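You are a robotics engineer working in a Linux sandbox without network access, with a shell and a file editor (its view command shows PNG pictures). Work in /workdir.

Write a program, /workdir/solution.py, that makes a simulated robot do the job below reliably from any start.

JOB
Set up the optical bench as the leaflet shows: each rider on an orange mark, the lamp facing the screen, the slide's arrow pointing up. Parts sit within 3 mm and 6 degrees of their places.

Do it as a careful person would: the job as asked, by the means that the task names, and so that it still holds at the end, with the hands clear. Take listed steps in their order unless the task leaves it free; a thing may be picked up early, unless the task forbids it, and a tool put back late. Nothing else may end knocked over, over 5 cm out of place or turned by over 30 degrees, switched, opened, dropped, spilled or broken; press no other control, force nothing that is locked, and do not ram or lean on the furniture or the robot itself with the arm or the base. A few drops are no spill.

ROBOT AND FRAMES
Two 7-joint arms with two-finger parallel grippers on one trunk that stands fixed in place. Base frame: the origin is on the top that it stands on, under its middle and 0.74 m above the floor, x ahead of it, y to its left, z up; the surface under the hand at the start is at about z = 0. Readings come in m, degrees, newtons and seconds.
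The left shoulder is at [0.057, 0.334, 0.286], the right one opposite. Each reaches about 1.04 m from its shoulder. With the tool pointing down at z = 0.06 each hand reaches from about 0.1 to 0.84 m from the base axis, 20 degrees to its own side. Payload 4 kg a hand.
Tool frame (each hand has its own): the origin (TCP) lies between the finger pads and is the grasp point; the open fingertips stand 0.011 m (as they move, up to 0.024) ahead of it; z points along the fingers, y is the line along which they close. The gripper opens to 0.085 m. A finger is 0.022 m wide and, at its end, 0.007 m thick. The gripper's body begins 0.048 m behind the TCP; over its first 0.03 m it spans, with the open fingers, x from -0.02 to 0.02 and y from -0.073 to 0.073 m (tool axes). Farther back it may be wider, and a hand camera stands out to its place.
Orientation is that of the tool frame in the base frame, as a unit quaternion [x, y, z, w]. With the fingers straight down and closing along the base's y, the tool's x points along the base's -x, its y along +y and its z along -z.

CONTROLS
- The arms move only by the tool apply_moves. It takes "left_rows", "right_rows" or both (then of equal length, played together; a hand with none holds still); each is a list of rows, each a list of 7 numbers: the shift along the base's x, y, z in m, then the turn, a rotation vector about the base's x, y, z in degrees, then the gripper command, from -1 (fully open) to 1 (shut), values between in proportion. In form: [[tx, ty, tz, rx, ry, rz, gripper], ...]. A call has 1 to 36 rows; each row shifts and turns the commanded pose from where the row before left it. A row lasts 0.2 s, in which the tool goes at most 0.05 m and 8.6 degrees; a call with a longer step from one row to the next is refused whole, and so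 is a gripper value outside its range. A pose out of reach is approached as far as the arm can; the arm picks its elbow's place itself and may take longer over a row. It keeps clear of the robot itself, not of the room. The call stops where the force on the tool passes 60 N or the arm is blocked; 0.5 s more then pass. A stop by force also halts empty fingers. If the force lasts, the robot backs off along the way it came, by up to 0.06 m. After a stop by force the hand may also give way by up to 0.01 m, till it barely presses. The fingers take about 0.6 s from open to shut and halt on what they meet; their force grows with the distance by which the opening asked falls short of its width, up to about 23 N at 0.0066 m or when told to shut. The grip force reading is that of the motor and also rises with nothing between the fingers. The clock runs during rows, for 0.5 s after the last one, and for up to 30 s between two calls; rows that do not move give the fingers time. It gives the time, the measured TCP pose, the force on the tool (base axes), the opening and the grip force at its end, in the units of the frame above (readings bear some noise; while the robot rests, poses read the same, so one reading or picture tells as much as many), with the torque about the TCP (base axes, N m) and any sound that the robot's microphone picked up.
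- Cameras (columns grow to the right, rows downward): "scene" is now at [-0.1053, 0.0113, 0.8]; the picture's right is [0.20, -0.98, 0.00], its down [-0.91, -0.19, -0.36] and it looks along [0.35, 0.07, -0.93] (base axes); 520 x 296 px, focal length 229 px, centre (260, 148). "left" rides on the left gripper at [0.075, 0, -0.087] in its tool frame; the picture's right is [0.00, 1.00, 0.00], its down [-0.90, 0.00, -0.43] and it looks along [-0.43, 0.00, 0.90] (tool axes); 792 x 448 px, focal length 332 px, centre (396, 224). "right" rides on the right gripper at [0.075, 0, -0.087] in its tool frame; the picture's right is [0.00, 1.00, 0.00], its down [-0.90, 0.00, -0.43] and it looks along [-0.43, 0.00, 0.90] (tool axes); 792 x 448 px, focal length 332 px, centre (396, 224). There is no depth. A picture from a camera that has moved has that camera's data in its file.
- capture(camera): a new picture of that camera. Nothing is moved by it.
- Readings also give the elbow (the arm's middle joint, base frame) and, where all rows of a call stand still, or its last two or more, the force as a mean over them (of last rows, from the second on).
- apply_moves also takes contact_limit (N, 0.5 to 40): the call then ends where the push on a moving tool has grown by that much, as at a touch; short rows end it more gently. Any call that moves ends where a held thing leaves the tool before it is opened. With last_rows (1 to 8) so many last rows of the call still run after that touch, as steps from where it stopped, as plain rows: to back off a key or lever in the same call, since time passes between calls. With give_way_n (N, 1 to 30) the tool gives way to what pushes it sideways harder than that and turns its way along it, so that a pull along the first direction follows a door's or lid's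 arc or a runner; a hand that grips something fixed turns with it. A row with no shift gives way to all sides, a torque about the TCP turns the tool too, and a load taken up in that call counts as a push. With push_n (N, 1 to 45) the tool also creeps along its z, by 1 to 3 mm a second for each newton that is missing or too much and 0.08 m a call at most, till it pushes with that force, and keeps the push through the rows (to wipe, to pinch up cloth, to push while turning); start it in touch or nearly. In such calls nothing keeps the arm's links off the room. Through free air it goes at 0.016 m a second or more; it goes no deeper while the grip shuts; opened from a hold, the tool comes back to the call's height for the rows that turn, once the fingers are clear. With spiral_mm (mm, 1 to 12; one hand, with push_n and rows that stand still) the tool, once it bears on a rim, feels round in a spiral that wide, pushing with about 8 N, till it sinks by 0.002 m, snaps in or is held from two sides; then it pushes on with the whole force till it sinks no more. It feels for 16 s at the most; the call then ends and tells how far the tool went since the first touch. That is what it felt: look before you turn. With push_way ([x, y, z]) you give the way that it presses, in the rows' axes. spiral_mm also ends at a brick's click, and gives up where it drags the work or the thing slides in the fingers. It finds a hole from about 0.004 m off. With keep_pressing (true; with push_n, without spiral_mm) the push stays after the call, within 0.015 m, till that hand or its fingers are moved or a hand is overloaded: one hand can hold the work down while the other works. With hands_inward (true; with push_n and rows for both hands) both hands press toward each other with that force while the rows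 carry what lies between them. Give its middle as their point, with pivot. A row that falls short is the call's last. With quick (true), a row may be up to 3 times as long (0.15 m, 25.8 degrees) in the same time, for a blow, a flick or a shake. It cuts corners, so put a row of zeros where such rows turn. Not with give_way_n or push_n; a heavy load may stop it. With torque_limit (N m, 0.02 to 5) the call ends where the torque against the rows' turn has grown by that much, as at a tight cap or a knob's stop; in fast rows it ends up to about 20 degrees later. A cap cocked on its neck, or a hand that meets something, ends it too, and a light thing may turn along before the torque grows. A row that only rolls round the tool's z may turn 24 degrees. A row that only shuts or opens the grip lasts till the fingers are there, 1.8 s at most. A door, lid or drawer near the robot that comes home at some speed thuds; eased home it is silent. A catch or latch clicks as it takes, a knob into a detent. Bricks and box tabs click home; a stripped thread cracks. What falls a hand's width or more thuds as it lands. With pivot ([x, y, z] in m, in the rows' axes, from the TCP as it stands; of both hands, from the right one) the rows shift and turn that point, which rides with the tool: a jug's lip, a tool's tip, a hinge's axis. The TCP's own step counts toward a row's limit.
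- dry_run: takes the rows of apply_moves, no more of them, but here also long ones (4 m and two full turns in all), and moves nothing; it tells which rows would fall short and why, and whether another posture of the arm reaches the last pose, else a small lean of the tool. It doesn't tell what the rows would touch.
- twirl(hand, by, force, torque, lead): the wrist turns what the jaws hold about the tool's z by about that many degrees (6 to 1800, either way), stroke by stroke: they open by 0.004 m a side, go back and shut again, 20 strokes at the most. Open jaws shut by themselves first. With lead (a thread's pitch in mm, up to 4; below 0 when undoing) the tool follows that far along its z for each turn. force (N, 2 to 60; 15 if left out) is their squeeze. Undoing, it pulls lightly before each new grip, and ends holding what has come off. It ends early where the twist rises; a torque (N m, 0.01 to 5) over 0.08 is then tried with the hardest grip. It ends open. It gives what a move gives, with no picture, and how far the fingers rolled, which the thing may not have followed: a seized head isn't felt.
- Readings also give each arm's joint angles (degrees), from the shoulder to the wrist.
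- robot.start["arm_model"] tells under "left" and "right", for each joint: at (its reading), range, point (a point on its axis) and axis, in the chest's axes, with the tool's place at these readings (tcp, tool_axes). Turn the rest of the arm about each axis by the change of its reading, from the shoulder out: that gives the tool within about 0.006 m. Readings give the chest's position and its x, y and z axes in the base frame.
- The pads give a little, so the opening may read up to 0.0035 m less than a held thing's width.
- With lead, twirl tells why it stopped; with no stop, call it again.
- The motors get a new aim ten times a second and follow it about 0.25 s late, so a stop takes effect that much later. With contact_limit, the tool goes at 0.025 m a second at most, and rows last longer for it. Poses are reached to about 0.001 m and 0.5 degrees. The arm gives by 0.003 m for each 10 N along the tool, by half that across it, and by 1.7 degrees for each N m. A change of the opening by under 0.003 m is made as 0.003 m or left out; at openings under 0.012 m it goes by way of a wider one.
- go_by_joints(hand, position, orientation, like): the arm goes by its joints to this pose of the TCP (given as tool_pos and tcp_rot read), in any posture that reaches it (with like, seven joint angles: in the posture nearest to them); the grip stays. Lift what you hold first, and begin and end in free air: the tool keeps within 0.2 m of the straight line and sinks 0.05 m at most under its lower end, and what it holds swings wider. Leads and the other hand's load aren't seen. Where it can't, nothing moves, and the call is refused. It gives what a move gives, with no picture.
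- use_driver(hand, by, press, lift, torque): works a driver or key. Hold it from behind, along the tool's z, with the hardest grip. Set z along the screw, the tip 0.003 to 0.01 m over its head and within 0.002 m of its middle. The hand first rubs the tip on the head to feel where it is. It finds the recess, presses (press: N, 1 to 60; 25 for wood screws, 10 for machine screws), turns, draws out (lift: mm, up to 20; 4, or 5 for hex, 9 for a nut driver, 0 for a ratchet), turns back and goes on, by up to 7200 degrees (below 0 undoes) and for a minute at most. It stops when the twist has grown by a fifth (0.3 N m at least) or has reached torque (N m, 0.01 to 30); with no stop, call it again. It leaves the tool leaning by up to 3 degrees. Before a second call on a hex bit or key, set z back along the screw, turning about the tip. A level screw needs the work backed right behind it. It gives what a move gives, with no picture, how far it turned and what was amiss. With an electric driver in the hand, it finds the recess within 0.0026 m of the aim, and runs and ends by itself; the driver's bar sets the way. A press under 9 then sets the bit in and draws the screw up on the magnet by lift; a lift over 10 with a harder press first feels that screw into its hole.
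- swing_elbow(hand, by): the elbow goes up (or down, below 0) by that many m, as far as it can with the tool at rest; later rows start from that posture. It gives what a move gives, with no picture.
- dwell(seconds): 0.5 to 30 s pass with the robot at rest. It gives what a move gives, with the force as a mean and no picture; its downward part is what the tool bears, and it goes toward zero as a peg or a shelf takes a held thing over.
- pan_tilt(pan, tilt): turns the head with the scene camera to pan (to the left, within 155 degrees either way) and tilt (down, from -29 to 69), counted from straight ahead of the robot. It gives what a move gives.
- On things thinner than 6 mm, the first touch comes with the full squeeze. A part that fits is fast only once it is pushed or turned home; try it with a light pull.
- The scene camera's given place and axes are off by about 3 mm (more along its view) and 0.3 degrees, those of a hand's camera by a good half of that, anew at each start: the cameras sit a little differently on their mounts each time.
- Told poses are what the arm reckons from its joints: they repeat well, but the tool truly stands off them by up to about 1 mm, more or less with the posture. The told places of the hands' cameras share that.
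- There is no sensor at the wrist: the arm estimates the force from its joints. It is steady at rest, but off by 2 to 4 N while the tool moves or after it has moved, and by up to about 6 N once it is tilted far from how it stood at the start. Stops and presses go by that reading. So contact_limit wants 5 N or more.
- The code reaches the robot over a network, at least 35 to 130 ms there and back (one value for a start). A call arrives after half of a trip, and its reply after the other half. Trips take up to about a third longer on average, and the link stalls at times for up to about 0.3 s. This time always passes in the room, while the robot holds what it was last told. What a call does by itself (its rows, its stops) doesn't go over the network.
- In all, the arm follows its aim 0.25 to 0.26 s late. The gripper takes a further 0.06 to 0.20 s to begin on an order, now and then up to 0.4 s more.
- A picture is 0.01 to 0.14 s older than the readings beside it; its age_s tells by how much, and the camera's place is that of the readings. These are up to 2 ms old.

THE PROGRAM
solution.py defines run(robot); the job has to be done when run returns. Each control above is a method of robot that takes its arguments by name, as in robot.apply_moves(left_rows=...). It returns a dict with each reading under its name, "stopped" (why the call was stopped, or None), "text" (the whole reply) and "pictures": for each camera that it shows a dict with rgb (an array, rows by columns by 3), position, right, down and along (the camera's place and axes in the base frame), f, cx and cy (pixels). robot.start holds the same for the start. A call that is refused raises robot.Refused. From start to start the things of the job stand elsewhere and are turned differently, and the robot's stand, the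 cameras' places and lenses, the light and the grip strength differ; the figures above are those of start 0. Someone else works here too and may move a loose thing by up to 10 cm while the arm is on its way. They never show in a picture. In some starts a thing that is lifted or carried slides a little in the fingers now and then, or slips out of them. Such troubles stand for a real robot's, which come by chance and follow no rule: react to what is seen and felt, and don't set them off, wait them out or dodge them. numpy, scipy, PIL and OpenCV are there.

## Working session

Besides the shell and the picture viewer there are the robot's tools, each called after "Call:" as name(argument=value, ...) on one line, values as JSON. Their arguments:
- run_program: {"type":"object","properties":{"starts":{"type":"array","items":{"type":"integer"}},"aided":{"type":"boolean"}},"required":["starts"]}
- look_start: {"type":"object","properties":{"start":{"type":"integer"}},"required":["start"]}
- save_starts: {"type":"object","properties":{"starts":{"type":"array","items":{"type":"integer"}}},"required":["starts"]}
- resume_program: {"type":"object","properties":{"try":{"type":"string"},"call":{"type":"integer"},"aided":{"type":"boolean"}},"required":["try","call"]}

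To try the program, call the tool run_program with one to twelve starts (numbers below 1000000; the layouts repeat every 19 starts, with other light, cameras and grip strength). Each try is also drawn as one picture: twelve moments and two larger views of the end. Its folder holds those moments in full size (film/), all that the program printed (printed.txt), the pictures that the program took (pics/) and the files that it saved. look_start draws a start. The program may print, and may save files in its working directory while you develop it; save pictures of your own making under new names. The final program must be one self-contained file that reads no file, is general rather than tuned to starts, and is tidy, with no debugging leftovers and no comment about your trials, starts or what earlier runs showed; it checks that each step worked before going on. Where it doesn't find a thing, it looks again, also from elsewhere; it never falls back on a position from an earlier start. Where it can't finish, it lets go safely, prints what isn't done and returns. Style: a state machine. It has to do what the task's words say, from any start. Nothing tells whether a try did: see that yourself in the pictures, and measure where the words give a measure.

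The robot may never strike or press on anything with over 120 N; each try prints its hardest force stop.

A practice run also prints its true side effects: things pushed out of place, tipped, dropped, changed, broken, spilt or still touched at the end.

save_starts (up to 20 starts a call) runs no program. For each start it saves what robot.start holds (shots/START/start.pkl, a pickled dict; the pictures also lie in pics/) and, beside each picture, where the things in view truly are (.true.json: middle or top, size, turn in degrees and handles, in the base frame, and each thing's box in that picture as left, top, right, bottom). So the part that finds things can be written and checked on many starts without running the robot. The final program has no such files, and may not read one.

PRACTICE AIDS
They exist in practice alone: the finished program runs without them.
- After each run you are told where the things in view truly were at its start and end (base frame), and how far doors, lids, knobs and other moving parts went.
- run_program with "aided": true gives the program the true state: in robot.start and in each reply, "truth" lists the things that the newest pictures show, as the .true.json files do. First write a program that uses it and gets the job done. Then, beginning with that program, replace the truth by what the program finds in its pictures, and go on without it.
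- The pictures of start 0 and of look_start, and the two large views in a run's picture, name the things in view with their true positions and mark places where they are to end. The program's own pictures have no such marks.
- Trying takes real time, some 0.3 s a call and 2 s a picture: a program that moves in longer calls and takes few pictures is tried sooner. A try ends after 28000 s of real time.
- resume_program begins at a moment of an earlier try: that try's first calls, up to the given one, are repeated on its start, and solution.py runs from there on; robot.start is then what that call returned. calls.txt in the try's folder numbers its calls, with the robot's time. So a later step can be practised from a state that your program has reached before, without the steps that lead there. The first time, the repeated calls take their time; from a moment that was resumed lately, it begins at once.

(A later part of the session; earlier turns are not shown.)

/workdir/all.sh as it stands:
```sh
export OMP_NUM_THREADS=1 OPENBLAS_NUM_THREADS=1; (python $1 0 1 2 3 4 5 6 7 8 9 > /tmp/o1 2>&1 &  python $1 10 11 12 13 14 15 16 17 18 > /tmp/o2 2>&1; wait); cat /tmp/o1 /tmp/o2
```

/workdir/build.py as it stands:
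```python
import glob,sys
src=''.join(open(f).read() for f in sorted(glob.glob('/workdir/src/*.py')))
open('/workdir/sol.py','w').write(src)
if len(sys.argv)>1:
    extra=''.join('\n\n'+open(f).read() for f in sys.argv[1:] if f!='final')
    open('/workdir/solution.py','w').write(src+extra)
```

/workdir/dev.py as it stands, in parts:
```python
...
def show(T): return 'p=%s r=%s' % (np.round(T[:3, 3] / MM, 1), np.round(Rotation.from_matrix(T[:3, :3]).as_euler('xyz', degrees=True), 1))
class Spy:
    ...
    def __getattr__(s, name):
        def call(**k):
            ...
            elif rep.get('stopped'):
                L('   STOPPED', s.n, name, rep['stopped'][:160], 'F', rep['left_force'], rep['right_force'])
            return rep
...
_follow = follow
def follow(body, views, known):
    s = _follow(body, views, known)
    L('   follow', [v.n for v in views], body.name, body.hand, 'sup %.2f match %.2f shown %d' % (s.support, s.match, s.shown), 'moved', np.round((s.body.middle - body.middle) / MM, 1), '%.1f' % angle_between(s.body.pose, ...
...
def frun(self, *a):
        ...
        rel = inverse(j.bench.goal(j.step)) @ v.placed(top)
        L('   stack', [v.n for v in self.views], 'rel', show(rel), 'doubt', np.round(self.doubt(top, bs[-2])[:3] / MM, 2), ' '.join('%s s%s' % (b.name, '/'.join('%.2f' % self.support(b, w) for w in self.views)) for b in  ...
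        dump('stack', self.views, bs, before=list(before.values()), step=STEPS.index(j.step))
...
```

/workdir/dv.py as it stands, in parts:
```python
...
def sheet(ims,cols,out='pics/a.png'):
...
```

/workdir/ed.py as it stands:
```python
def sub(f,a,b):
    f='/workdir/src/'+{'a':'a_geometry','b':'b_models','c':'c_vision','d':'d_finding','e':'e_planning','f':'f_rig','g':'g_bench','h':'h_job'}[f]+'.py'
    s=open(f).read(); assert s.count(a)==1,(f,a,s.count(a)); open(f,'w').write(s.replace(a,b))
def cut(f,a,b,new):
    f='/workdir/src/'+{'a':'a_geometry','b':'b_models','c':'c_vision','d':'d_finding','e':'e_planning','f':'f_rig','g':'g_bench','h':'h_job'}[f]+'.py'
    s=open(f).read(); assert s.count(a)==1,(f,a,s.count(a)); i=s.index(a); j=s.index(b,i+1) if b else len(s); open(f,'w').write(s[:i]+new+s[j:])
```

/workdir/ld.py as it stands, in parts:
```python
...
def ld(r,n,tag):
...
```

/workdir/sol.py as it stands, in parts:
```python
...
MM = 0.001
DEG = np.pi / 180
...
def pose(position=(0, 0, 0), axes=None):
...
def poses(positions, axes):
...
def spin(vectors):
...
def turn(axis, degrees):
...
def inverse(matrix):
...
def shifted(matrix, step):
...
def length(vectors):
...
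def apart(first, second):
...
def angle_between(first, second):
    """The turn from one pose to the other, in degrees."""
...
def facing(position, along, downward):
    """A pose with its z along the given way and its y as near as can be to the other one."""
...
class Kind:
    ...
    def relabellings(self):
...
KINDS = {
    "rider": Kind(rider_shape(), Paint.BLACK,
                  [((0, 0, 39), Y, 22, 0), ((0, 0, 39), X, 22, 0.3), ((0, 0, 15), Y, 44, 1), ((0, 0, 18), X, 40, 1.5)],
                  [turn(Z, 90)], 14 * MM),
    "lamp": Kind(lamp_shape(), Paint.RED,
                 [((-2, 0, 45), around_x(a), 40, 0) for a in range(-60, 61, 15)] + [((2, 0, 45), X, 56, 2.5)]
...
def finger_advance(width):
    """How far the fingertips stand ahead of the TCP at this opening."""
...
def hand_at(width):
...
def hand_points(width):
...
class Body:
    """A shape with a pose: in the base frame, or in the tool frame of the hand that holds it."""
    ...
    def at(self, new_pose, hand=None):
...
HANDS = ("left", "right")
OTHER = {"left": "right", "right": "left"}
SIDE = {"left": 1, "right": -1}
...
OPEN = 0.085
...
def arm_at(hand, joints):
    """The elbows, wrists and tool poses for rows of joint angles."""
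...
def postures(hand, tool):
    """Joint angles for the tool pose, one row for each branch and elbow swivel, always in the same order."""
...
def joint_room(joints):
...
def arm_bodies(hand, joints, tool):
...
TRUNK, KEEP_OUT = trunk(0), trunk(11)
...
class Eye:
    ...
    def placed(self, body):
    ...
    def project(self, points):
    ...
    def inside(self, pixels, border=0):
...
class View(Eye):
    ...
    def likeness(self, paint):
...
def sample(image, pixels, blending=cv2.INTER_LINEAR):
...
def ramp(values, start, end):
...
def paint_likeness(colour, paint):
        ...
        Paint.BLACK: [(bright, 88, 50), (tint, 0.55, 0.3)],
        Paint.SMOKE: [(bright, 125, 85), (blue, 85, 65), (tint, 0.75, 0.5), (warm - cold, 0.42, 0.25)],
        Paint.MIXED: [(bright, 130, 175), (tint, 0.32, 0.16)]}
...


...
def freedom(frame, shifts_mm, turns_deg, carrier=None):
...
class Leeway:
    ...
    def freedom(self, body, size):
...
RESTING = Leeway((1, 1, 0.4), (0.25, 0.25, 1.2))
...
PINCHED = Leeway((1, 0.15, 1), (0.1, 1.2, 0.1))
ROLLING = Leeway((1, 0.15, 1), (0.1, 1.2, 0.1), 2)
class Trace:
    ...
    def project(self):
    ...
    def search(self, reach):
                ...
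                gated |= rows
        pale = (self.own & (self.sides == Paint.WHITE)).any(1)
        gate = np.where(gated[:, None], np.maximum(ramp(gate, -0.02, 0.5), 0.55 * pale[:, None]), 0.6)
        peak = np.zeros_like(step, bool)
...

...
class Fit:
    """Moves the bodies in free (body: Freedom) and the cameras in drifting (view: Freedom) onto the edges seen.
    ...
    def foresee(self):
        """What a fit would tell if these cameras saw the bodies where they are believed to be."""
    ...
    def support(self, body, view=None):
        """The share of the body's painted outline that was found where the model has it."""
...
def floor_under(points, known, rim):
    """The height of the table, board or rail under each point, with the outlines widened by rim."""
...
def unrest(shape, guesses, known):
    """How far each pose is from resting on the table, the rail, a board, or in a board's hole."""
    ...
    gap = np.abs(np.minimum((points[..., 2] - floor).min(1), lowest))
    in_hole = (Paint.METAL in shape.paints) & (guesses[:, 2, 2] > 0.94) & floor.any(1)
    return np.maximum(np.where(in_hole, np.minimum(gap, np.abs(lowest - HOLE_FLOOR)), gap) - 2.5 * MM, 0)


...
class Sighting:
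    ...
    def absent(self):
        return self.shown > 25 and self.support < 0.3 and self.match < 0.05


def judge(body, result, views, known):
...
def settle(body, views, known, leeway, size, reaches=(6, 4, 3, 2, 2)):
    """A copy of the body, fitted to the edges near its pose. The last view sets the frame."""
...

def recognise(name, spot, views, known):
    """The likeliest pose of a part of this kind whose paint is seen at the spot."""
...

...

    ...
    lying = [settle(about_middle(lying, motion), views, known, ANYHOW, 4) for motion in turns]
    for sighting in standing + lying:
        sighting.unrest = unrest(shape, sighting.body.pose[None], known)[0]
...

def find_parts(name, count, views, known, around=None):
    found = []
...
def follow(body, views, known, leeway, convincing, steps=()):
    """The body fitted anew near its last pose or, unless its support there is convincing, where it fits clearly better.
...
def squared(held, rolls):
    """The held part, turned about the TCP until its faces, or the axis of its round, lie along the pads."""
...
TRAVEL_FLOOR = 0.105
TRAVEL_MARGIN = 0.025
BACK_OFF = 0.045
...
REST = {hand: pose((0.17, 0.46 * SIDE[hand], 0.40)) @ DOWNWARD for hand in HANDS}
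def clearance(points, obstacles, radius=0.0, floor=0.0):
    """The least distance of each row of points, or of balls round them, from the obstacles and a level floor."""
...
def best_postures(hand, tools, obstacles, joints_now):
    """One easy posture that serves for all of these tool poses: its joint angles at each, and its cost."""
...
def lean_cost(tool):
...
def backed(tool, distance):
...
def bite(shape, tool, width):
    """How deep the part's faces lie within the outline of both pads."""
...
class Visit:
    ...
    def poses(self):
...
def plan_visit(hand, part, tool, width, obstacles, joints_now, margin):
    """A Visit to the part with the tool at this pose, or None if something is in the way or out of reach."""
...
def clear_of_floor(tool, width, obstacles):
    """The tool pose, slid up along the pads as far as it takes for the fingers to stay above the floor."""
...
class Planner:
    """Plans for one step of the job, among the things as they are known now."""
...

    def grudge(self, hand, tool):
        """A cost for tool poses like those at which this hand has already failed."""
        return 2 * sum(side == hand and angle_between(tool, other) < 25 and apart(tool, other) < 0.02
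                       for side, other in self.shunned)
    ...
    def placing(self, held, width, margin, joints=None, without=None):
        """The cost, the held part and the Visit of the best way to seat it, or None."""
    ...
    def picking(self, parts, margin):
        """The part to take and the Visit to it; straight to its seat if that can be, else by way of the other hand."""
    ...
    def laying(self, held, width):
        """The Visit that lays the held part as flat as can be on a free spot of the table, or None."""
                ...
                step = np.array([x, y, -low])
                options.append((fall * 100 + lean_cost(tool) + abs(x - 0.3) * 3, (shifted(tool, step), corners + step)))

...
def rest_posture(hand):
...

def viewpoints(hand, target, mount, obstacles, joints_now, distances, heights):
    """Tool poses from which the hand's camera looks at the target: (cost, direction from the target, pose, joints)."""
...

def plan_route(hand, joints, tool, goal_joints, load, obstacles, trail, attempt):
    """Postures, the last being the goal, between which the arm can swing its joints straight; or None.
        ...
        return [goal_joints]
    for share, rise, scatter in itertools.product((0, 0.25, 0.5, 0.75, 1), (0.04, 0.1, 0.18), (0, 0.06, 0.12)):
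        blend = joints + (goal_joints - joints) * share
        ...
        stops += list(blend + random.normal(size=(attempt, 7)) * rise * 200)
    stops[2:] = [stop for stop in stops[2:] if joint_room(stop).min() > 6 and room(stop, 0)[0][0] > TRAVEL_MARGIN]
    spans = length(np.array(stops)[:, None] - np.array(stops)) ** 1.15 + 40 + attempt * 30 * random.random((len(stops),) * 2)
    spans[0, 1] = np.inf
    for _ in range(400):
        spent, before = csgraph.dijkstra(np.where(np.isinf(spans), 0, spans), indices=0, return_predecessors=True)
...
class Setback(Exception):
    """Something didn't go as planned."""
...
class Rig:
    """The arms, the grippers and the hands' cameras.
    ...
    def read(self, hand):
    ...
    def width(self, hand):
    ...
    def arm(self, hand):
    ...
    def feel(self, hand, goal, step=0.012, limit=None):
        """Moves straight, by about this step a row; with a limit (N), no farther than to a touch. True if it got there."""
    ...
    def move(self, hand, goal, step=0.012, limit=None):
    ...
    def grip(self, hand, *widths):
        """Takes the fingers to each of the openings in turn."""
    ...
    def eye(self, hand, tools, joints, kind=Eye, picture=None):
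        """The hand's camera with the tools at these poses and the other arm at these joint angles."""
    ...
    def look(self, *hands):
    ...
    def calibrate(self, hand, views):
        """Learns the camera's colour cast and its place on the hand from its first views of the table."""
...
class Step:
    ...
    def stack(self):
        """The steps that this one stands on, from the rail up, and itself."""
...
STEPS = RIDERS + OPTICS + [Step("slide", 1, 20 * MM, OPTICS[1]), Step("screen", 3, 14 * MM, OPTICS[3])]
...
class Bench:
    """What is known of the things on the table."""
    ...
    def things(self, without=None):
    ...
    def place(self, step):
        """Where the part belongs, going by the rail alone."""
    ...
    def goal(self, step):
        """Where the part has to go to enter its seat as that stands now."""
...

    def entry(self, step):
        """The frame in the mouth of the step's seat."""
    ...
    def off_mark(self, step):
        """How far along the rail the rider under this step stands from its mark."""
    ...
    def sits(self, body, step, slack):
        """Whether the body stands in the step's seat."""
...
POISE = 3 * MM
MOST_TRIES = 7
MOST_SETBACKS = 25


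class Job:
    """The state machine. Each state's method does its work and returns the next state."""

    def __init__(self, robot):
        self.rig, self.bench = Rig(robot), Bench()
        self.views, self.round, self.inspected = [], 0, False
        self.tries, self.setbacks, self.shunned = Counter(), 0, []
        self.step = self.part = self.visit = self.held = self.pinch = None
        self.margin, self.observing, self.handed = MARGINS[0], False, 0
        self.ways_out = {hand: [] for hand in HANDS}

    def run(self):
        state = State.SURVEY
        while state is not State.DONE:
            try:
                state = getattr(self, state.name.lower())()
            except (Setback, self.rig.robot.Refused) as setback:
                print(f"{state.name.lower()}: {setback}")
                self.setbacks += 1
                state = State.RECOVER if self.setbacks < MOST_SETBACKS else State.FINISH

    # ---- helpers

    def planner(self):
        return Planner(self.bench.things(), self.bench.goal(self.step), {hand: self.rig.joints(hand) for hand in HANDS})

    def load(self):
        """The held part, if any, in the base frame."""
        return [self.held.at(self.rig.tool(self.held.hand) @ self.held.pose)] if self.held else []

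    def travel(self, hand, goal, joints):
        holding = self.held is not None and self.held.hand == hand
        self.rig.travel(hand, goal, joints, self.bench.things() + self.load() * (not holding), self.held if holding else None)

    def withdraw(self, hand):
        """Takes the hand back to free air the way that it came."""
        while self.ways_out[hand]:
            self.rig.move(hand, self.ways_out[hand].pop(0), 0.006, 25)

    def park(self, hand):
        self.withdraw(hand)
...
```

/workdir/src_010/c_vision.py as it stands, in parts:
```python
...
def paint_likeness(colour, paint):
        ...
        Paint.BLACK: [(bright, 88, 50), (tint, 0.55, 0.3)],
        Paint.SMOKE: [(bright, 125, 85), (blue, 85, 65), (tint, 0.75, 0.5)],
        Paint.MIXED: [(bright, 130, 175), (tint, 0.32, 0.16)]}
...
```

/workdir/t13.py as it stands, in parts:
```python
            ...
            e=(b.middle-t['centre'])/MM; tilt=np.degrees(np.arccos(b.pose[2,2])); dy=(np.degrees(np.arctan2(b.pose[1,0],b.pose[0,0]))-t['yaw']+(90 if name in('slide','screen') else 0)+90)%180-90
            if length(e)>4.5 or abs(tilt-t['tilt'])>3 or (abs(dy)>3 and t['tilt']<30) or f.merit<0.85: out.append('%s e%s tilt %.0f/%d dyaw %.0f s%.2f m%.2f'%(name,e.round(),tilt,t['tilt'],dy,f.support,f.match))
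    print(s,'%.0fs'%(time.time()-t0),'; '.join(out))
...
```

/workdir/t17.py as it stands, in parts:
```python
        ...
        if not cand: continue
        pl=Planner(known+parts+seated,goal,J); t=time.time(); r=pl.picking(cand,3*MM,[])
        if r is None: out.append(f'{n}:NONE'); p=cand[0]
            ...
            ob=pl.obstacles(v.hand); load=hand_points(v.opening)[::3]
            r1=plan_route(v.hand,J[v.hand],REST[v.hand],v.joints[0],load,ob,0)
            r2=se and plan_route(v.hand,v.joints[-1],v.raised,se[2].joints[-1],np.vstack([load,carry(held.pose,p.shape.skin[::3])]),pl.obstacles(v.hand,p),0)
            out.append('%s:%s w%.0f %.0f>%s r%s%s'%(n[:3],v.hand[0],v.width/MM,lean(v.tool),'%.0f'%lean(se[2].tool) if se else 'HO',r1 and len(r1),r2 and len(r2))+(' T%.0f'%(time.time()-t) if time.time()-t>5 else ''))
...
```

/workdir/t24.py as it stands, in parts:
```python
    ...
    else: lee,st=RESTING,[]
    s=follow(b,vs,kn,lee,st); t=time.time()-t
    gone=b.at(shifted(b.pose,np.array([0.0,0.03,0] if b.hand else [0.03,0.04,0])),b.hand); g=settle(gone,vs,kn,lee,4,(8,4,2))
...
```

```bash
cd /workdir && python - <<'EOF'
from ed import *
cut('e','    for share, rise, scatter in itertools','    stops[2:] =','''    hub = np.array([0.3, 0.2 * SIDE[hand], 0.33])
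    for share, pull, scatter in itertools.product((0, 0.25, 0.5, 0.75, 1), (0, 0.4, 0.9), (0, 0.05, 0.1)):
        blend = joints + (goal_joints - joints) * share + random.normal(size=7) * scatter * attempt * 80
        passed = arm_at(hand, blend)[2][0]
        step = (hub - passed[:3, 3]) * pull + Z * (0.05 + scatter) + random.normal(size=3) * (scatter, scatter, 0)
        choices = postures(hand, shifted(passed, step))
        stops.append(choices[length(choices - blend).argmin()])
''')
sub('e',"for _ in range(400):","for _ in range(300):")
cut('h','class Job:',None,'''class Job:
    """The state machine. Each state's method does its work and returns the next state.

    part: the body being taken or just let go. held: the body in the fingers, which grip it where it is pinch wide.
    ways_out: the poses by which each hand gets back to free air. shunned: (hand, tool pose) pairs that led to a setback.
    """

    def __init__(self, robot):
        self.rig, self.bench = Rig(robot), Bench()
        self.views, self.round, self.inspected = [], 0, False
        self.tries, self.setbacks, self.shunned = Counter(), 0, []
        self.step = self.part = self.visit = self.held = self.pinch = None
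        self.margin, self.observing = MARGINS[0], False
        self.handed, self.carried, self.unseen = 0, 0, 0
        self.ways_out = {hand: [] for hand in HANDS}

    def run(self):
        state = State.SURVEY
        while state is not State.DONE:
            try:
                state = getattr(self, state.name.lower())()
            except (Setback, self.rig.robot.Refused) as setback:
                print(f"{state.name.lower()}: {setback}")
                self.setbacks += 1
                state = State.RECOVER if self.setbacks < MOST_SETBACKS else State.FINISH

    # ---- helpers

    def planner(self):
        joints = {hand: self.rig.joints(hand) for hand in HANDS}
        return Planner(self.bench.things(), self.bench.goal(self.step), joints, self.shunned)

    def load(self):
        """The held part, if any, in the base frame."""
        return [self.held.at(self.rig.tool(self.held.hand) @ self.held.pose)] if self.held else []

    def travel(self, hand, goal, joints):
        holding = self.held is not None and self.held.hand == hand
        self.rig.travel(hand, goal, joints, self.bench.things() + self.load() * (not holding), self.held if holding else None)

    def visit_by(self, way_point):
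        """Travels to one of the poses of the Visit; if the arm can't get there, that Visit is shunned."""
        try:
            self.travel(self.visit.hand, self.visit.poses()[way_point], self.visit.joints[way_point])
        except Setback:
            self.shunned.append((self.visit.hand, self.visit.tool))
            raise

    def withdraw(self, hand):
        """Takes the hand back to free air the way that it came."""
        while self.ways_out[hand]:
            self.rig.move(hand, self.ways_out[hand].pop(0), 0.006, 25)

    def park(self, hand):
        self.withdraw(hand)
        self.travel(hand, REST[hand], rest_posture(hand))

    def cameras(self, hand):
        """Fresh views: from the other hand if it is observing, and last from this one."""
        return self.rig.look(*[OTHER[hand]] * self.observing, hand)

    def leeway(self):
        """How the held part can move between the pads."""
        return ROLLING if self.pinch == KINDS[self.held.name].girth else PINCHED

    def follow_held(self, views):
        """Finds the held part anew in the fingers. False if it isn't seen there."""
        down = -views[-1].tools[self.held.hand][2, :3] * (1, 0, 1)
        sighting = follow(squared(self.held, self.leeway().roll), views, self.bench.things(), self.leeway(),
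                          0.6 if len(views) == 1 else 0.9, [down * 6 * MM, down * 12 * MM])
        if sighting.merit > 0.4:
            self.held = sighting.body
        return sighting.merit > 0.4

    # ---- finding and choosing

    def survey(self):
        """Looks the whole table over."""
        self.views, self.round = [], 0
        return State.SEARCH

    def search(self):
        """Takes one more round of looks, and finds what all of them show."""
        self.observing = False
        for hand in sorted(HANDS, key=lambda side: self.rig.tool(side)[1, 3] * SIDE[side]):
            self.park(hand)
        for hand in HANDS:
            self.rig.grip(hand, OPEN)
            views = [view for outlook in OUTLOOKS[self.round] for view in self.look_from(hand, *outlook)]
            if views and hand not in self.rig.table_colour:
                self.rig.calibrate(hand, views)
            self.views += views
            self.park(hand)
        self.round += 1
        found = self.bench.take_stock(self.views)
        self.inspected = True
        if self.round < len(OUTLOOKS) and (not found or any(map(self.bench.missing, KINDS))):
            return State.SEARCH
        return State.CHOOSE if found else State.FINISH

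    def look_from(self, hand, position, bearing, rise):
        ahead = spin(Z * bearing * SIDE[hand] * DEG) @ X
        along = ahead * np.sin(rise * DEG) - Z * np.cos(rise * DEG)
        tool = facing(np.multiply(position, (1, SIDE[hand], 1)), along, ahead) @ inverse(self.rig.mount[hand])
        joints, _ = best_postures(hand, [tool], self.bench.things() + KEEP_OUT, self.rig.joints(hand))
        if joints is not None:
            with contextlib.suppress(Setback):
                self.travel(hand, tool, joints[0])
                return self.rig.look(hand)
        return []

    def choose(self):
        """Takes up the first step of the leaflet that is still open, and plans how to take its part."""
        bench = self.bench
        for self.step in STEPS:
            parts = [body for body in bench.loose if body.name == self.step.name]
            ready = self.step not in bench.seated and self.step.seat in (None, *bench.seated)
            if ready and parts and self.tries[self.step] < MOST_TRIES:
                for self.margin in MARGINS:
                    plan = self.planner().picking(parts, self.margin)
                    if plan is not None:
                        self.part, self.visit = plan
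                        self.tries[self.step] += 1
                        return State.APPROACH
        return State.FINISH if self.inspected else State.SURVEY

    # ---- taking a part

    def approach(self):
        """Comes over the part and down to it, finding it anew at each halt."""
        hand, views = self.visit.hand, []
        self.observing = False
        self.park(OTHER[hand])
        self.rig.grip(hand, self.visit.opening)
        self.visit_by(0)
        for halt in ("above", "hover"):
            if halt == "hover":
                self.ways_out[hand] = [self.visit.above]
                self.rig.move(hand, self.visit.hover, 0.006, 10)
            views += self.rig.look(hand)
            if self.bench.disturbed(views[-1:]):
                print("a part has been moved")
                return State.SURVEY
            sighting = follow(self.part, views, self.bench.things(self.part), RESTING, 0.65)
            if sighting.merit > 0.5 and not self.replan_visit(sighting.body.pose):
                self.withdraw(hand)
                return State.CHOOSE
        return State.GRASP

    def replan_visit(self, found):
        """Moves the part to where it was found, and the planned grip along with it. False if that grip won't do now."""
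        old, part = self.visit, self.part
        twins = [found @ twin for twin in KINDS[part.name].relabellings()]
        found = min(twins, key=lambda twin: angle_between(twin, part.pose))
        tool, part.pose = clear_of_floor(found @ inverse(part.pose) @ old.tool, old.width, self.bench.things()), found
        obstacles = self.planner().obstacles(old.hand, part)
        self.visit = plan_visit(old.hand, part, tool, old.width, obstacles, old.joints[0], self.margin - 1.5 * MM)
        if self.visit is None or angle_between(tool, old.tool) > 20:
            return False
        self.rig.grip(old.hand, self.visit.opening)
        return True

    def grasp(self):
        """Shuts the fingers on the part, lifts it, and sees how it sits in them."""
        rig, visit, hand = self.rig, self.visit, self.visit.hand
        self.inspected, self.handed, self.carried, self.unseen = False, 0, 0, 0
        self.shunned.append((hand, visit.tool))
        rig.move(hand, visit.hover, 0.006, 10)
        self.ways_out[hand] = [visit.hover, visit.above]
        self.reach(visit)
        self.pinch_part(visit)
        self.bench.loose.remove(self.part)
        planned = inverse(visit.tool) @ self.part.pose
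        self.held = self.part.at(shifted(planned, (inverse(rig.tool(hand)) @ visit.tool)[:3, 3] * (1, 0, 1)), hand)
        self.ways_out[hand] = [shifted(rig.tool(hand), visit.raised[:3, 3] - visit.tool[:3, 3])]
        self.withdraw(hand)
        self.follow_held(rig.look(hand))
        return State.CARRY

    def reach(self, visit):
        """Brings the open fingers round the part; round a flat one, they feel for the floor first."""
        rig, hand = self.rig, visit.hand
        rig.move(hand, backed(visit.tool, 4 * MM), 0.003, 9)
        if bite(self.part.shape, inverse(self.part.pose) @ visit.tool, visit.width) > 3.5 * MM:
            if not rig.feel(hand, visit.tool, 0.002, 9):
                rig.move(hand, backed(rig.tool(hand), 1.5 * MM))
        else:
            rig.feel(hand, shifted(visit.tool, -Z * 6 * MM), 0.001, 7)
            growth = finger_advance(visit.width) - finger_advance(visit.opening)
            rig.move(hand, backed(rig.tool(hand), growth + 0.8 * MM))

    def pinch_part(self, visit):
        self.rig.grip(visit.hand, visit.width + 3 * MM, visit.width - 2 * MM, 0)
        if not -6 * MM < self.rig.width(visit.hand) - visit.width < 4 * MM:
            self.rig.grip(visit.hand, visit.opening)
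            raise Setback(f"the fingers didn't meet the {self.step.name} as expected")
        self.pinch = visit.width

    # ---- bringing it to its seat

    def plan_seating(self):
        for self.margin in MARGINS:
            plan = self.planner().placing(self.held, self.pinch, self.margin)
            if plan is not None:
                _, self.held, self.visit = plan
                return True
        return False

    def carry(self):
        """Brings the part over its seat, and the other hand's camera to where it shows the two best."""
        hand = self.held.hand
        if self.rig.width(hand) < self.pinch / 2 - 2 * MM:
            print(f"the {self.held.name} has slipped out")
            self.held = None
            return State.SURVEY
        self.observing, self.carried = False, self.carried + 1
        if self.carried > MOST_CARRIES or self.unseen > 1:
            return State.SET_DOWN
        self.park(OTHER[hand])
        if not self.plan_seating():
            return State.HAND_OVER if self.handed < 2 else State.SET_DOWN
        self.visit_by(-1)
        for tool, joints in self.observers()[:3]:
            with contextlib.suppress(Setback):
                self.travel(OTHER[hand], tool, joints)
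                self.observing = True
                break
        return State.ALIGN

    def observers(self):
        """Poses and postures for the other hand, by how well both cameras would then gauge the part against its seat."""
        rig, visit, hand, other = self.rig, self.visit, self.held.hand, OTHER[self.held.hand]
        rig.grip(other, OPEN)
        entry, poised, planner = self.bench.entry(self.step), self.poised(), self.planner()
        obstacles = self.bench.things() + KEEP_OUT + self.load() + rig.arm(hand)
        for tool, joints in zip(visit.poses(), visit.joints):
            obstacles += arm_bodies(hand, joints, tool) + [Body("hand", hand_at(visit.opening), tool)]
        options = []
        for cost, tool, joints in viewpoints(other, entry[:3, 3] + Z * 0.015, rig.mount[other], obstacles, rig.joints(other))[:30]:
            tools = {hand: poised, other: tool}
            result = self.stack_fit([rig.eye(other, tools, visit.joints[2]), rig.eye(hand, tools, joints)]).foresee()
            doubt = result.doubt(self.held, self.bench.seat(self.step))
            options.append((doubt / MM + 0.04 * cost + 0.1 * planner.grudge(other, tool, 0.12), tool, joints))
        return [option[1:] for option in sorted(options, key=lambda option: option[0])]

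    def seating_tool(self):
        return self.bench.goal(self.step) @ inverse(self.held.pose)

    def poised(self):
        """The tool pose that holds the part just above the mouth of its seat."""
        return shifted(self.seating_tool(), Z * (KINDS[self.step.name].depth + POISE))

    def stack_fit(self, views):
        """A Fit of the held part and the stack that it goes on. The last view, from the holding hand, sets the frame."""
        entry = self.bench.entry(self.step)
        free = self.bench.stack_freedoms(self.step.stack()[:-1], entry)
        free[self.held] = self.leeway().freedom(self.held, 2)
        drifting = {view: freedom(entry, 1.5, 0.3) for view in views[:-1]}
        return Fit(free, views, self.bench.things(), drifting, entry[:3, 3])

    def gauge(self):
        """Measures where the held part and its seat are. Returns the part's pose in the frame of its goal."""
        views = self.cameras(self.held.hand)
        if not self.follow_held(views):
            self.unseen += 1
            raise Setback(f"the {self.held.name} isn't seen in the fingers")
        result = self.stack_fit(views).run((8, 5, 3, 3, 2, 2))
        self.bench.restack()
        if result.support(self.bench.seat(self.step)) < 0.25:
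            self.unseen += 1
            raise Setback(f"the seat of the {self.step.name} isn't seen")
        self.unseen = 0
        return inverse(self.bench.goal(self.step)) @ views[-1].placed(self.held)

    def align(self):
        """Lines the part up with its seat, just above the mouth."""
        hand = self.held.hand
        self.shunned += [(OTHER[hand], self.rig.tool(OTHER[hand]))] * self.observing
        self.gauge()
        if not self.plan_seating() or angle_between(self.visit.tool, self.rig.tool(hand)) > 25:
            return State.CARRY
        self.rig.move(hand, shifted(self.poised(), Z * 0.02), 0.008)
        self.ways_out[hand] = [self.visit.raised]
        for _ in range(3):
            aim = self.poised()
            self.rig.move(hand, aim, 0.005, 10)
            self.gauge()
            if apart(aim, self.poised()) < 1.2 * MM and angle_between(aim, self.poised()) < 1.5:
                break
        return State.INSERT

    def insert(self):
        """Lowers the part until it rests; where it meets the rim of its seat, tries again a little to either side."""
        rig, hand, depth = self.rig, self.held.hand, KINDS[self.step.name].depth
        for aside in ASIDES:
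            step = self.bench.goal(self.step)[:3, 1] * aside
            poised, home = shifted(self.poised(), step), shifted(self.seating_tool(), step - Z * 0.5 * MM)
            rig.move(hand, poised, 0.004, 10)
            self.ways_out[hand] = [poised, self.visit.raised]
            for limit in (7, 10, 14):
                rig.feel(hand, home, 0.0012, limit)
                if (rig.tool(hand) - home)[2, 3] > depth - 3 * MM:
                    break
                short = self.gauge()[2, 3]
                if short < 1.5 * MM:
                    return State.TRIM
                if short > depth - 3 * MM:
                    break
                home = shifted(home, Z * (self.seating_tool() - home)[2, 3] - Z * 0.5 * MM)
            rig.move(hand, shifted(poised, Z * (self.poised() - poised)[2, 3]), 0.004, 25)
            self.gauge()
        raise Setback(f"the {self.step.name} doesn't go into its seat")

    def trim(self):
        """Slides the rider onto its mark, by itself or by the part that stands in it."""
        hand = self.held.hand
        for _ in range(3):
            tool = self.rig.tool(hand)
            off = (self.bench.off_mark(self.step) if self.step.seat
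                   else (inverse(self.bench.place(self.step)) @ tool @ self.held.pose)[0, 3])
            if abs(off) < (1.0 if self.step.seat is None else 1.7) * MM:
                break
            self.rig.feel(hand, shifted(tool, -self.bench.rail.pose[:3, 0] * off + Z * 0.3 * MM), 0.001, 9)
            self.gauge()
        return State.RELEASE

    def release(self):
        hand, visit = self.held.hand, self.visit
        tool = self.rig.tool(hand)
        self.part, self.held = self.held.at(tool @ self.held.pose), None
        self.bench.loose.append(self.part)
        self.rig.grip(hand, self.pinch - 2 * MM, self.pinch + 3 * MM, visit.opening)
        self.ways_out[hand] = [backed(tool, BACK_OFF), shifted(backed(tool, BACK_OFF), (visit.above - visit.hover)[:3, 3])]
        self.withdraw(hand)
        return State.CHECK

    def check(self):
        """Sees that the part stays in its place now that it has been let go."""
        bench, step, part = self.bench, self.step, self.part
        views, entry = self.cameras(self.visit.hand), bench.entry(step)
        free = bench.stack_freedoms(step.stack()[:-1], entry)
        free[part] = freedom(entry, 1.5, 1.5, list(free.values())[-1])
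        drifting = {view: freedom(entry, 1.5, 0.3) for view in views[:-1]}
        result = Fit(free, views, bench.things(), drifting, entry[:3, 3]).run()
        bench.restack()
        if judge(part, result, views, bench.things()).merit < 0.4:
            print(f"the {step.name} isn't seen in its place")
            return State.SURVEY
        if bench.sits(part, step, 0) and (step.seat or abs((inverse(bench.place(step)) @ part.pose)[0, 3]) < 1.8 * MM):
            bench.loose.remove(part)
            bench.seated[step], self.shunned = part, []
            bench.restack()
        else:
            print(f"the {step.name} doesn't sit right")
        return State.CHOOSE

    # ---- detours

    def hand_over(self):
        """Passes the part to the other hand, in a grip that can seat it."""
        rig, giver, taker = self.rig, self.held.hand, OTHER[self.held.hand]
        plans = (self.planner().hand_over(self.held, self.pinch, margin) for margin in MARGINS)
        plan = next((plan for plan in plans if plan is not None), None)
        if plan is None:
            return State.SET_DOWN
        given, joints, visit = plan
        self.handed += 1
        grasp = inverse(given @ self.held.pose) @ visit.tool
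        self.travel(giver, given, joints)
        rig.grip(taker, visit.opening)
        self.travel(taker, visit.above, visit.joints[0])
        self.ways_out[taker], self.observing = [visit.above], True
        for distance in (BACK_OFF, 0.0):
            views = self.cameras(taker)
            if not self.follow_held(views):
                self.unseen += 1
                raise Setback(f"the {self.held.name} isn't seen in the fingers")
            tool = views[-1].placed(self.held) @ grasp
            if apart(tool, visit.tool) > 8 * MM or angle_between(tool, visit.tool) > 12:
                raise Setback(f"the {self.step.name} has shifted in the fingers")
            rig.move(taker, backed(tool, distance), 0.004, 9)
        opening = min(self.pinch + 0.014, OPEN)
        self.pinch_part(visit)
        self.held, self.ways_out[taker] = self.held.at(inverse(grasp), taker), []
        rig.grip(giver, opening)
        self.ways_out[giver] = [backed(rig.tool(giver), 0.07)]
        self.withdraw(giver)
        self.follow_held(self.cameras(taker))
        return State.CARRY

    def set_down(self):
        """Lays the part on a free spot of the table."""
        hand = self.held.hand
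        with contextlib.suppress(Setback):
            self.park(OTHER[hand])
        self.visit = visit = self.planner().laying(self.held, self.pinch)
        if visit is None:
            raise Setback(f"there is no room to lay the {self.held.name} down")
        self.visit_by(-1)
        self.ways_out[hand] = [visit.raised]
        if self.rig.feel(hand, shifted(visit.tool, Z * 0.02), 0.005, 8):
            self.rig.feel(hand, shifted(visit.tool, -Z * 0.01), 0.001, 7)
        self.held, tool = None, self.rig.tool(hand)
        self.rig.grip(hand, self.pinch + 2 * MM, visit.opening)
        self.ways_out[hand] = [backed(tool, BACK_OFF), shifted(backed(tool, BACK_OFF), (visit.above - visit.hover)[:3, 3])]
        self.withdraw(hand)
        return State.SURVEY

    def recover(self):
        """Gets the hands clear after a setback, and goes on from what they hold."""
        for hand in sorted(HANDS, key=lambda side: self.held is not None and self.held.hand == side):
            self.withdraw(hand)
        return State.CARRY if self.held else State.SURVEY

    def finish(self):
        """Lets go safely, clears the hands away, and tells what isn't done."""
        chores = [self.set_down] * (self.held is not None) + [partial(self.park, hand) for hand in HANDS]
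        for chore in chores:
            with contextlib.suppress(Setback, self.rig.robot.Refused):
                chore()
        open_steps = [str(step) for step in STEPS if step not in self.bench.seated]
        print("not done: " + ", ".join(open_steps) if open_steps else "the bench is set up")
        return State.DONE


def run(robot):
    Job(robot).run()
''')
sub('h',"MOST_TRIES = 7\n","ASIDES = np.array([0, 0, 0.6, -0.6, 1.1, -1.1]) * MM\nMOST_TRIES = 5\nMOST_CARRIES = 6\n")
sub('e','''    def grudge(self, hand, tool):''','''    def grudge(self, hand, tool, within=0.02):''')
sub('e',"angle_between(tool, other) < 25 and apart(tool, other) < 0.02","angle_between(tool, other) < 35 and apart(tool, other) < within")
sub('e','''                options.append((fall * 100 + lean_cost(tool) + abs(x - 0.3) * 3, (shifted(tool, step), corners + step)))''',
'''                cost = fall * 100 + lean_cost(tool) + abs(x - 0.3) * 3 + self.grudge(held.hand, shifted(tool, step), 0.08)
                options.append((cost, (shifted(tool, step), corners + step)))''')
cut('e','def viewpoints(','def plan_route','''def viewpoints(hand, target, mount, obstacles, joints_now):
    """The cost, tool pose and joint angles of ways for the hand's camera to look at the target, the cheapest first."""
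    found, points = [], hand_points(OPEN)[::3]
    for bearing, height in itertools.product(range(0, 360, 20), (22, 36, 50)):
        way, choices = spin(Z * bearing * DEG) @ spin(-Y * height * DEG) @ X, []
        for distance, roll in itertools.product((0.17, 0.21, 0.26, 0.33), (1, -1)):
            tool = facing(target + way * distance, -way, Z * roll) @ turn(X, -7) @ inverse(mount)
            if (joint_room(postures(hand, tool)).min(1) > 2.5).any():
                if clearance(carry(tool, points), obstacles, floor=TRAVEL_FLOOR - TRAVEL_MARGIN) > TRAVEL_MARGIN:
                    joints, cost = best_postures(hand, [tool], obstacles, joints_now)
                    choices += [] if joints is None else [(cost + 6 * distance, tool, joints[0])]
        found += sorted(choices, key=lambda choice: choice[0])[:1]
    return sorted(found, key=lambda choice: choice[0])


''')
sub('g','''    def entry(self, step):''','''    def seat(self, step):
        return self.seated[step.seat] if step.seat else self.rail

    def entry(self, step):''')
import re
s=open('dev.py').read()
s=s.replace("def follow(body, views, known):\n    s = _follow(body, views, known)","def follow(body, views, known, *a):\n    s = _follow(body, views, known, *a)")
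s=s.replace("np.round(self.doubt(top, bs[-2])[:3] / MM, 2)","'%.2f' % (self.doubt(top, bs[-2]) / MM)").replace("rep['stopped'][:160]","rep['stopped'][:260]")
s=s.replace("self.shown","self.shown")
open('dev.py','w').write(s)
s=open('t17.py').read()
s=s.replace("goal,J); t=time.time(); r=pl.picking(cand,3*MM,[])","goal,J,[]); t=time.time(); r=pl.picking(cand,3*MM)").replace("load,ob,0)","load,ob,[],0)").replace("pl.obstacles(v.hand,p),0)","pl.obstacles(v.hand,p),[],0)")
open('t17.py','w').write(s)
EOF
python build.py dev.py; python t23.py | head -5; python -m pyflakes sol.py; sh all.sh t13.py
```

```text
3 0.2
3 0.4
3 0.3
3 0.4
3 0.2
0 15s slide MISSING
1 15s slide MISSING
2 15s screen e[ 0.  1. -3.] tilt 180/0 dyaw 0 s0.98 m0.48; slide e[-117. -262.  -22.] tilt 1/0 dyaw -2 s0.60 m0.12
3 15s lamp e[ 1.  2. -4.] tilt 62/73 dyaw -1 s0.83 m0.84; slide MISSING
4 15s slide MISSING
5 16s slide e[ -9. 209. -27.] tilt 64/0 dyaw 37 s0.53 m0.07
6 16s lamp e[ 3.  2. -0.] tilt 7/0 dyaw 0 s0.90 m0.74; slide MISSING
7 15s lamp e[6. 2. 1.] tilt 15/2 dyaw -0 s0.86 m0.75; slide MISSING
8 16s slide MISSING
9 15s slide MISSING
10 16s slide MISSING
11 15s screen e[-0.  0.  5.] tilt 3/0 dyaw -1 s0.79 m1.00; slide e[ 0.  0. -2.] tilt 2/0 dyaw 0 s0.65 m-0.20
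12 16s slide MISSING
13 15s slide MISSING
14 16s slide MISSING
15 16s lamp e[-2. -1.  2.] tilt 74/77 dyaw -0 s0.72 m0.82; slide MISSING
16 16s slide MISSING
17 15s slide MISSING
18 15s lens e[ 2. -5.  1.] tilt 91/93 dyaw 89 s0.72 m0.61; slide e[  91. -769.  -26.] tilt 162/0 dyaw 6 s0.53 m0.27
python3.13: No module named pyflakes
```

```bash
cd /workdir && cat > t26.py <<'EOF'
from t13 import *
ims=[]
for s in (0,3,8,14):
    vs,truth=sviews(s); t=[t for t in truth if t['name'].endswith('slide')][0]; c=np.array(t['centre'])
    vs=[v for v in vs if v.inside(v.project(c)[0],20) and v.cast(v.robot,v.project([c])[0])[3][0]<0][:3]
    for v in vs:
        p=v.project(c)[0]; M=np.array([[3,0,-(p[0]-35)*3],[0,3,-(p[1]-35)*3]])
        a=cv2.warpAffine(np.clip(v.colour*1.3,0,255).astype(np.uint8),M,(210,210)); l=cv2.warpAffine((v.likeness(Paint.SMOKE)*255).astype(np.uint8),M,(210,210))
        ims+=[a,np.repeat(l[...,None],3,2)]
        b=Body('slide',KINDS['slide'].shape,upright(c-Z*0.025,t['yaw']+90)); P=carry(b.pose,np.array([(0,y,z) for y in(-18,18) for z in(20,30,44)])*MM)
        col=np.median(sample(cv2.GaussianBlur(v.colour,(0,0),0.7),v.project(P)[0]),0)+6; print(s,col.round(),'w-c %.2f'%np.log(col[0]/col[2]),end=' | ')
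    print()
sheet(ims,6)
D=None
from ld import *
v=ld('010',507,'follow')['views'][-1]; b=ld('010',507,'follow')['bodies'][0]
for q in ((0,0,50),(-6,0,12),(6,0,12),(-12,0,0),(12,0,0),(-20,0,0),(20,0,0),(-30,0,0),(30,0,0)):
    col=sample(cv2.GaussianBlur(v.colour,(0,0),0.7),v.project(carry(b.pose,[np.array(q)*MM]))[0])[0]+6; print(q,col.round(),'%.2f'%np.log(col[0]/col[2]),end=' | ')
EOF
python t26.py
```

```text
0 [68. 63. 57.] w-c 0.18 | 0 [82. 71. 65.] w-c 0.23 | 0 [67. 56. 44.] w-c 0.41 | 
3 [57. 54. 54.] w-c 0.05 | 3 [57. 49. 44.] w-c 0.26 | 3 [63. 51. 41.] w-c 0.41 | 
8 [64. 60. 59.] w-c 0.07 | 8 [56. 52. 50.] w-c 0.11 | 8 [66. 53. 41.] w-c 0.49 | 
14 [63. 60. 59.] w-c 0.07 | 14 [68. 57. 49.] w-c 0.34 | 14 [75. 61. 49.] w-c 0.44 | 
(0, 0, 50) [41. 40. 42.] -0.04 | (-6, 0, 12) [56. 46. 34.] 0.51 | (6, 0, 12) [106.  86.  66.] 0.48 | (-12, 0, 0) [58. 45. 33.] 0.55 | (12, 0, 0) [105.  83.  61.] 0.55 | (-20, 0, 0) [83. 67. 52.] 0.48 | (20, 0, 0) [137. 110.  82.] 0.52 | (-30, 0, 0) [100.  81.  62.] 0.48 | (30, 0, 0) [145. 118.  90.] 0.48 | 
```

View /workdir/pics/a.png

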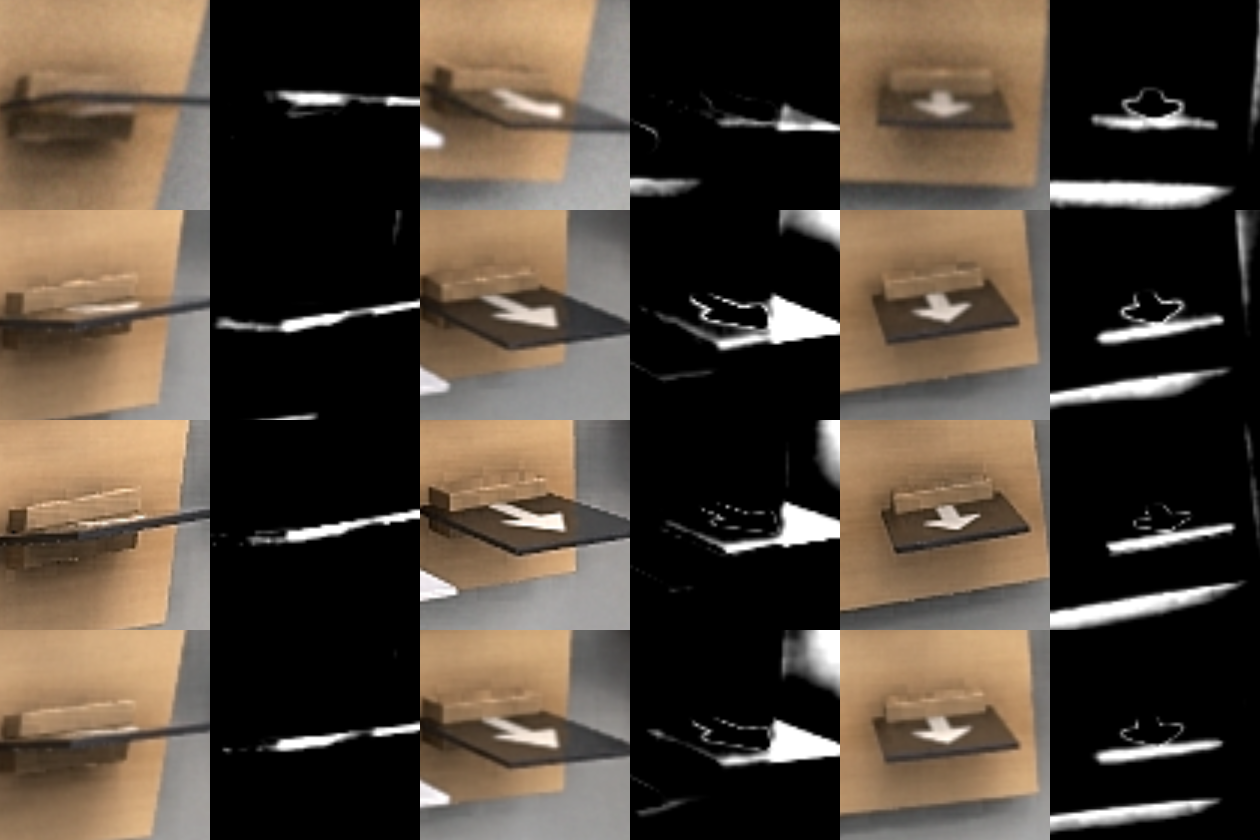

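```bash
cd /workdir && python - <<'EOF'
from ed import *
sub('c',", (tint, 0.75, 0.5), (warm - cold, 0.42, 0.25)],",", (tint, 0.75, 0.5)],")
sub('c','''        pale = (self.own & (self.sides == Paint.WHITE)).any(1)
        gate = np.where(gated[:, None], np.maximum(ramp(gate, -0.02, 0.5), 0.55 * pale[:, None]), 0.6)''',
'''        vague = (self.own & np.isin(self.sides, (Paint.WHITE, Paint.SMOKE))).any(1)
        gate = np.where(gated[:, None], np.maximum(ramp(gate, -0.02, 0.5), 0.55 * vague[:, None]), 0.6)''')
sub('d',"(guesses[:, 2, 2] > 0.94)","(guesses[:, 2, 2] > 0.99)")
sub('d','''def recognise(''','''def rested(body, known):
    """The body, tipped onto the steadiest side of its hull that nearly faces down, and set on the floor."""
    sides = ConvexHull(body.shape.corners).equations
    normals = sides[:, :3] @ body.pose[:3, :3].T
    heights = -sides @ np.r_[body.shape.skin.mean(0), 1] + ramp(-normals[:, 2], 0.94, 0)
    axes = Rotation.align_vectors(-Z, normals[heights.argmin()])[0].as_matrix() @ body.pose[:3, :3]
    tipped = pose(body.middle - axes @ body.shape.middle, axes)
    corners = carry(tipped, body.shape.corners)
    return body.at(shifted(tipped, Z * np.max(floor_under(corners, known, -3 * MM) - corners[:, 2])))


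def recognise(''')
cut('d','    for sighting in standing + lying:','def find_parts','''    resting = [settle(rested(sighting.body, known), views, known, RESTING, 2) for sighting in lying]
    for sighting in standing + resting + lying:
        sighting.unrest = unrest(shape, sighting.body.pose[None], known)[0]
    return max(standing + resting + lying, key=lambda s: s.merit - 0.08 * any(s is other for other in lying))


''')
s=open('t13.py').read()
s=s.replace("or abs(tilt-t['tilt'])>3 or","or (abs(tilt-t['tilt'])>2.5 and tilt<175) or"); open('t13.py','w').write(s)
EOF
python build.py dev.py; sh all.sh t13.py; python t24.py 010 2>&1 | tail -1; sed -i 's/s=follow(b,vs,kn,lee,st)/s=follow(b,vs,kn,lee,0.9 if b.hand and len(vs)>1 else 0.62,st)/' t24.py; python t24.py 010 216 218 224 231 321 323 482 505 507 513 518 525 552 689 | cut -c1-130
```

```text
0 15s 
1 13s 
2 14s 
3 14s lamp e[ 1. -0.  1.] tilt 77/73 dyaw -1 s0.82 m0.87
4 13s 
5 13s 
6 15s 
7 16s 
8 15s 
9 15s screen e[ 0. -0.  0.] tilt 3/0 dyaw -1 s0.97 m0.47
10 16s 
11 15s screen e[-0.  0.  5.] tilt 3/0 dyaw -1 s0.79 m1.00
12 13s 
13 13s 
14 13s 
15 13s 
16 14s 
17 16s 
18 16s lens e[ 1. -5. -0.] tilt 93/93 dyaw -6 s0.80 m0.56
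216 1 lamp None sup 0.73 m 0.85 sh 137 [ 0.4 -0.3 -0.3] 0.1 [[ 0.4  1.6 -0.5] yaw 0.8 tilt 0.9/2] gone 0.05 -0.78 127 0.3s
218 2 lamp None sup 0.78 m 0.85 sh 300 [ 0.3  0.  -0. ] 0.3 [[ 2.7  1.9 -1.6] yaw 0.8 tilt 5.3/2] gone 0.02 -0.72 237 0.3s
224 1 lamp right sup 0.79 m 0.45 sh 104 [ 1.1  0.1 -1.6] 1.5 [[ 3.7  1.7 -0. ] yaw 0.8 tilt 6.1/2] gone 0.02 -0.30 119 0.2s
231 2 lamp right sup 0.82 m 0.31 sh 202 [-0.1  5.2  4.1] 12.3 [[ 0.4  1.3 -0.1] yaw -0.3 tilt 12.1/12] gone 0.10 -0.10 187 1.4s
321 1 lamp None sup 0.65 m 0.81 sh 169 [ 1.   0.2 -0.2] 0.2 [[ 1.2 -0.1  1.3] yaw -0.2 tilt 77.3/77] gone 0.03 -0.80 174 0.1s
323 2 lamp None sup 0.76 m 0.82 sh 338 [-0.2  0.3 -0.5] 0.4 [[1.4 0.2 0.7] yaw 0.4 tilt 75.4/77] gone 0.03 -0.90 370 0.2s
482 1 slide None sup 0.95 m 0.26 sh 153 [ 0.7 -0.  -0. ] 1.1 [[0.7 0.2 0.8] yaw 0.9 tilt 0.5/0] gone 0.14 -0.34 120 0.2s
505 1 slide None sup 0.94 m 0.16 sh 155 [ 0.6  0.2 -0. ] 0.6 [[0.6 0.3 0.8] yaw 0.4 tilt 0.3/0] gone 0.14 -0.15 120 0.1s
507 2 slide None sup 0.93 m 0.17 sh 224 [ 0.3 -0.   0. ] 0.5 [[ 0.5 -0.1  0.3] yaw 0.2 tilt 0.8/0] gone 0.11 -0.22 261 0.2s
513 1 slide left sup 0.89 m 0.08 sh 52 [-0.2 -0.4  0.4] 0.1 [[1.5 1.  0.3] yaw 0.3 tilt 0.9/0] gone 0.10 -0.22 104 0.1s
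518 2 slide left sup 0.95 m 0.44 sh 153 [0.5 0.9 0.5] 0.4 [[ 0.8 -0.7  0.4] yaw 0.1 tilt 0.2/0] gone 0.19 0.02 236 0.8s
525 2 slide left sup 0.95 m 0.36 sh 141 [ 0.6  0.1 -0.5] 0.4 [[ 0.9 -0.9 -0.2] yaw -0.2 tilt 0.7/1] gone 0.23 -0.33 219 0.3s
552 2 slide left sup 0.94 m 0.26 sh 133 [ 0.4  0.  -0.2] 1.9 [[-0.1 -1.5 -0.2] yaw -0.1 tilt 0.6/1] gone 0.12 -0.41 218 0.3s
689 1 screen left sup 0.85 m 0.09 sh 92 [ 0.3 -0.2 -0.6] 0.3 [[0.7 0.9 0.9] yaw -0.4 tilt 0.4/0] gone 0.27 -0.18 88 0.2s
```

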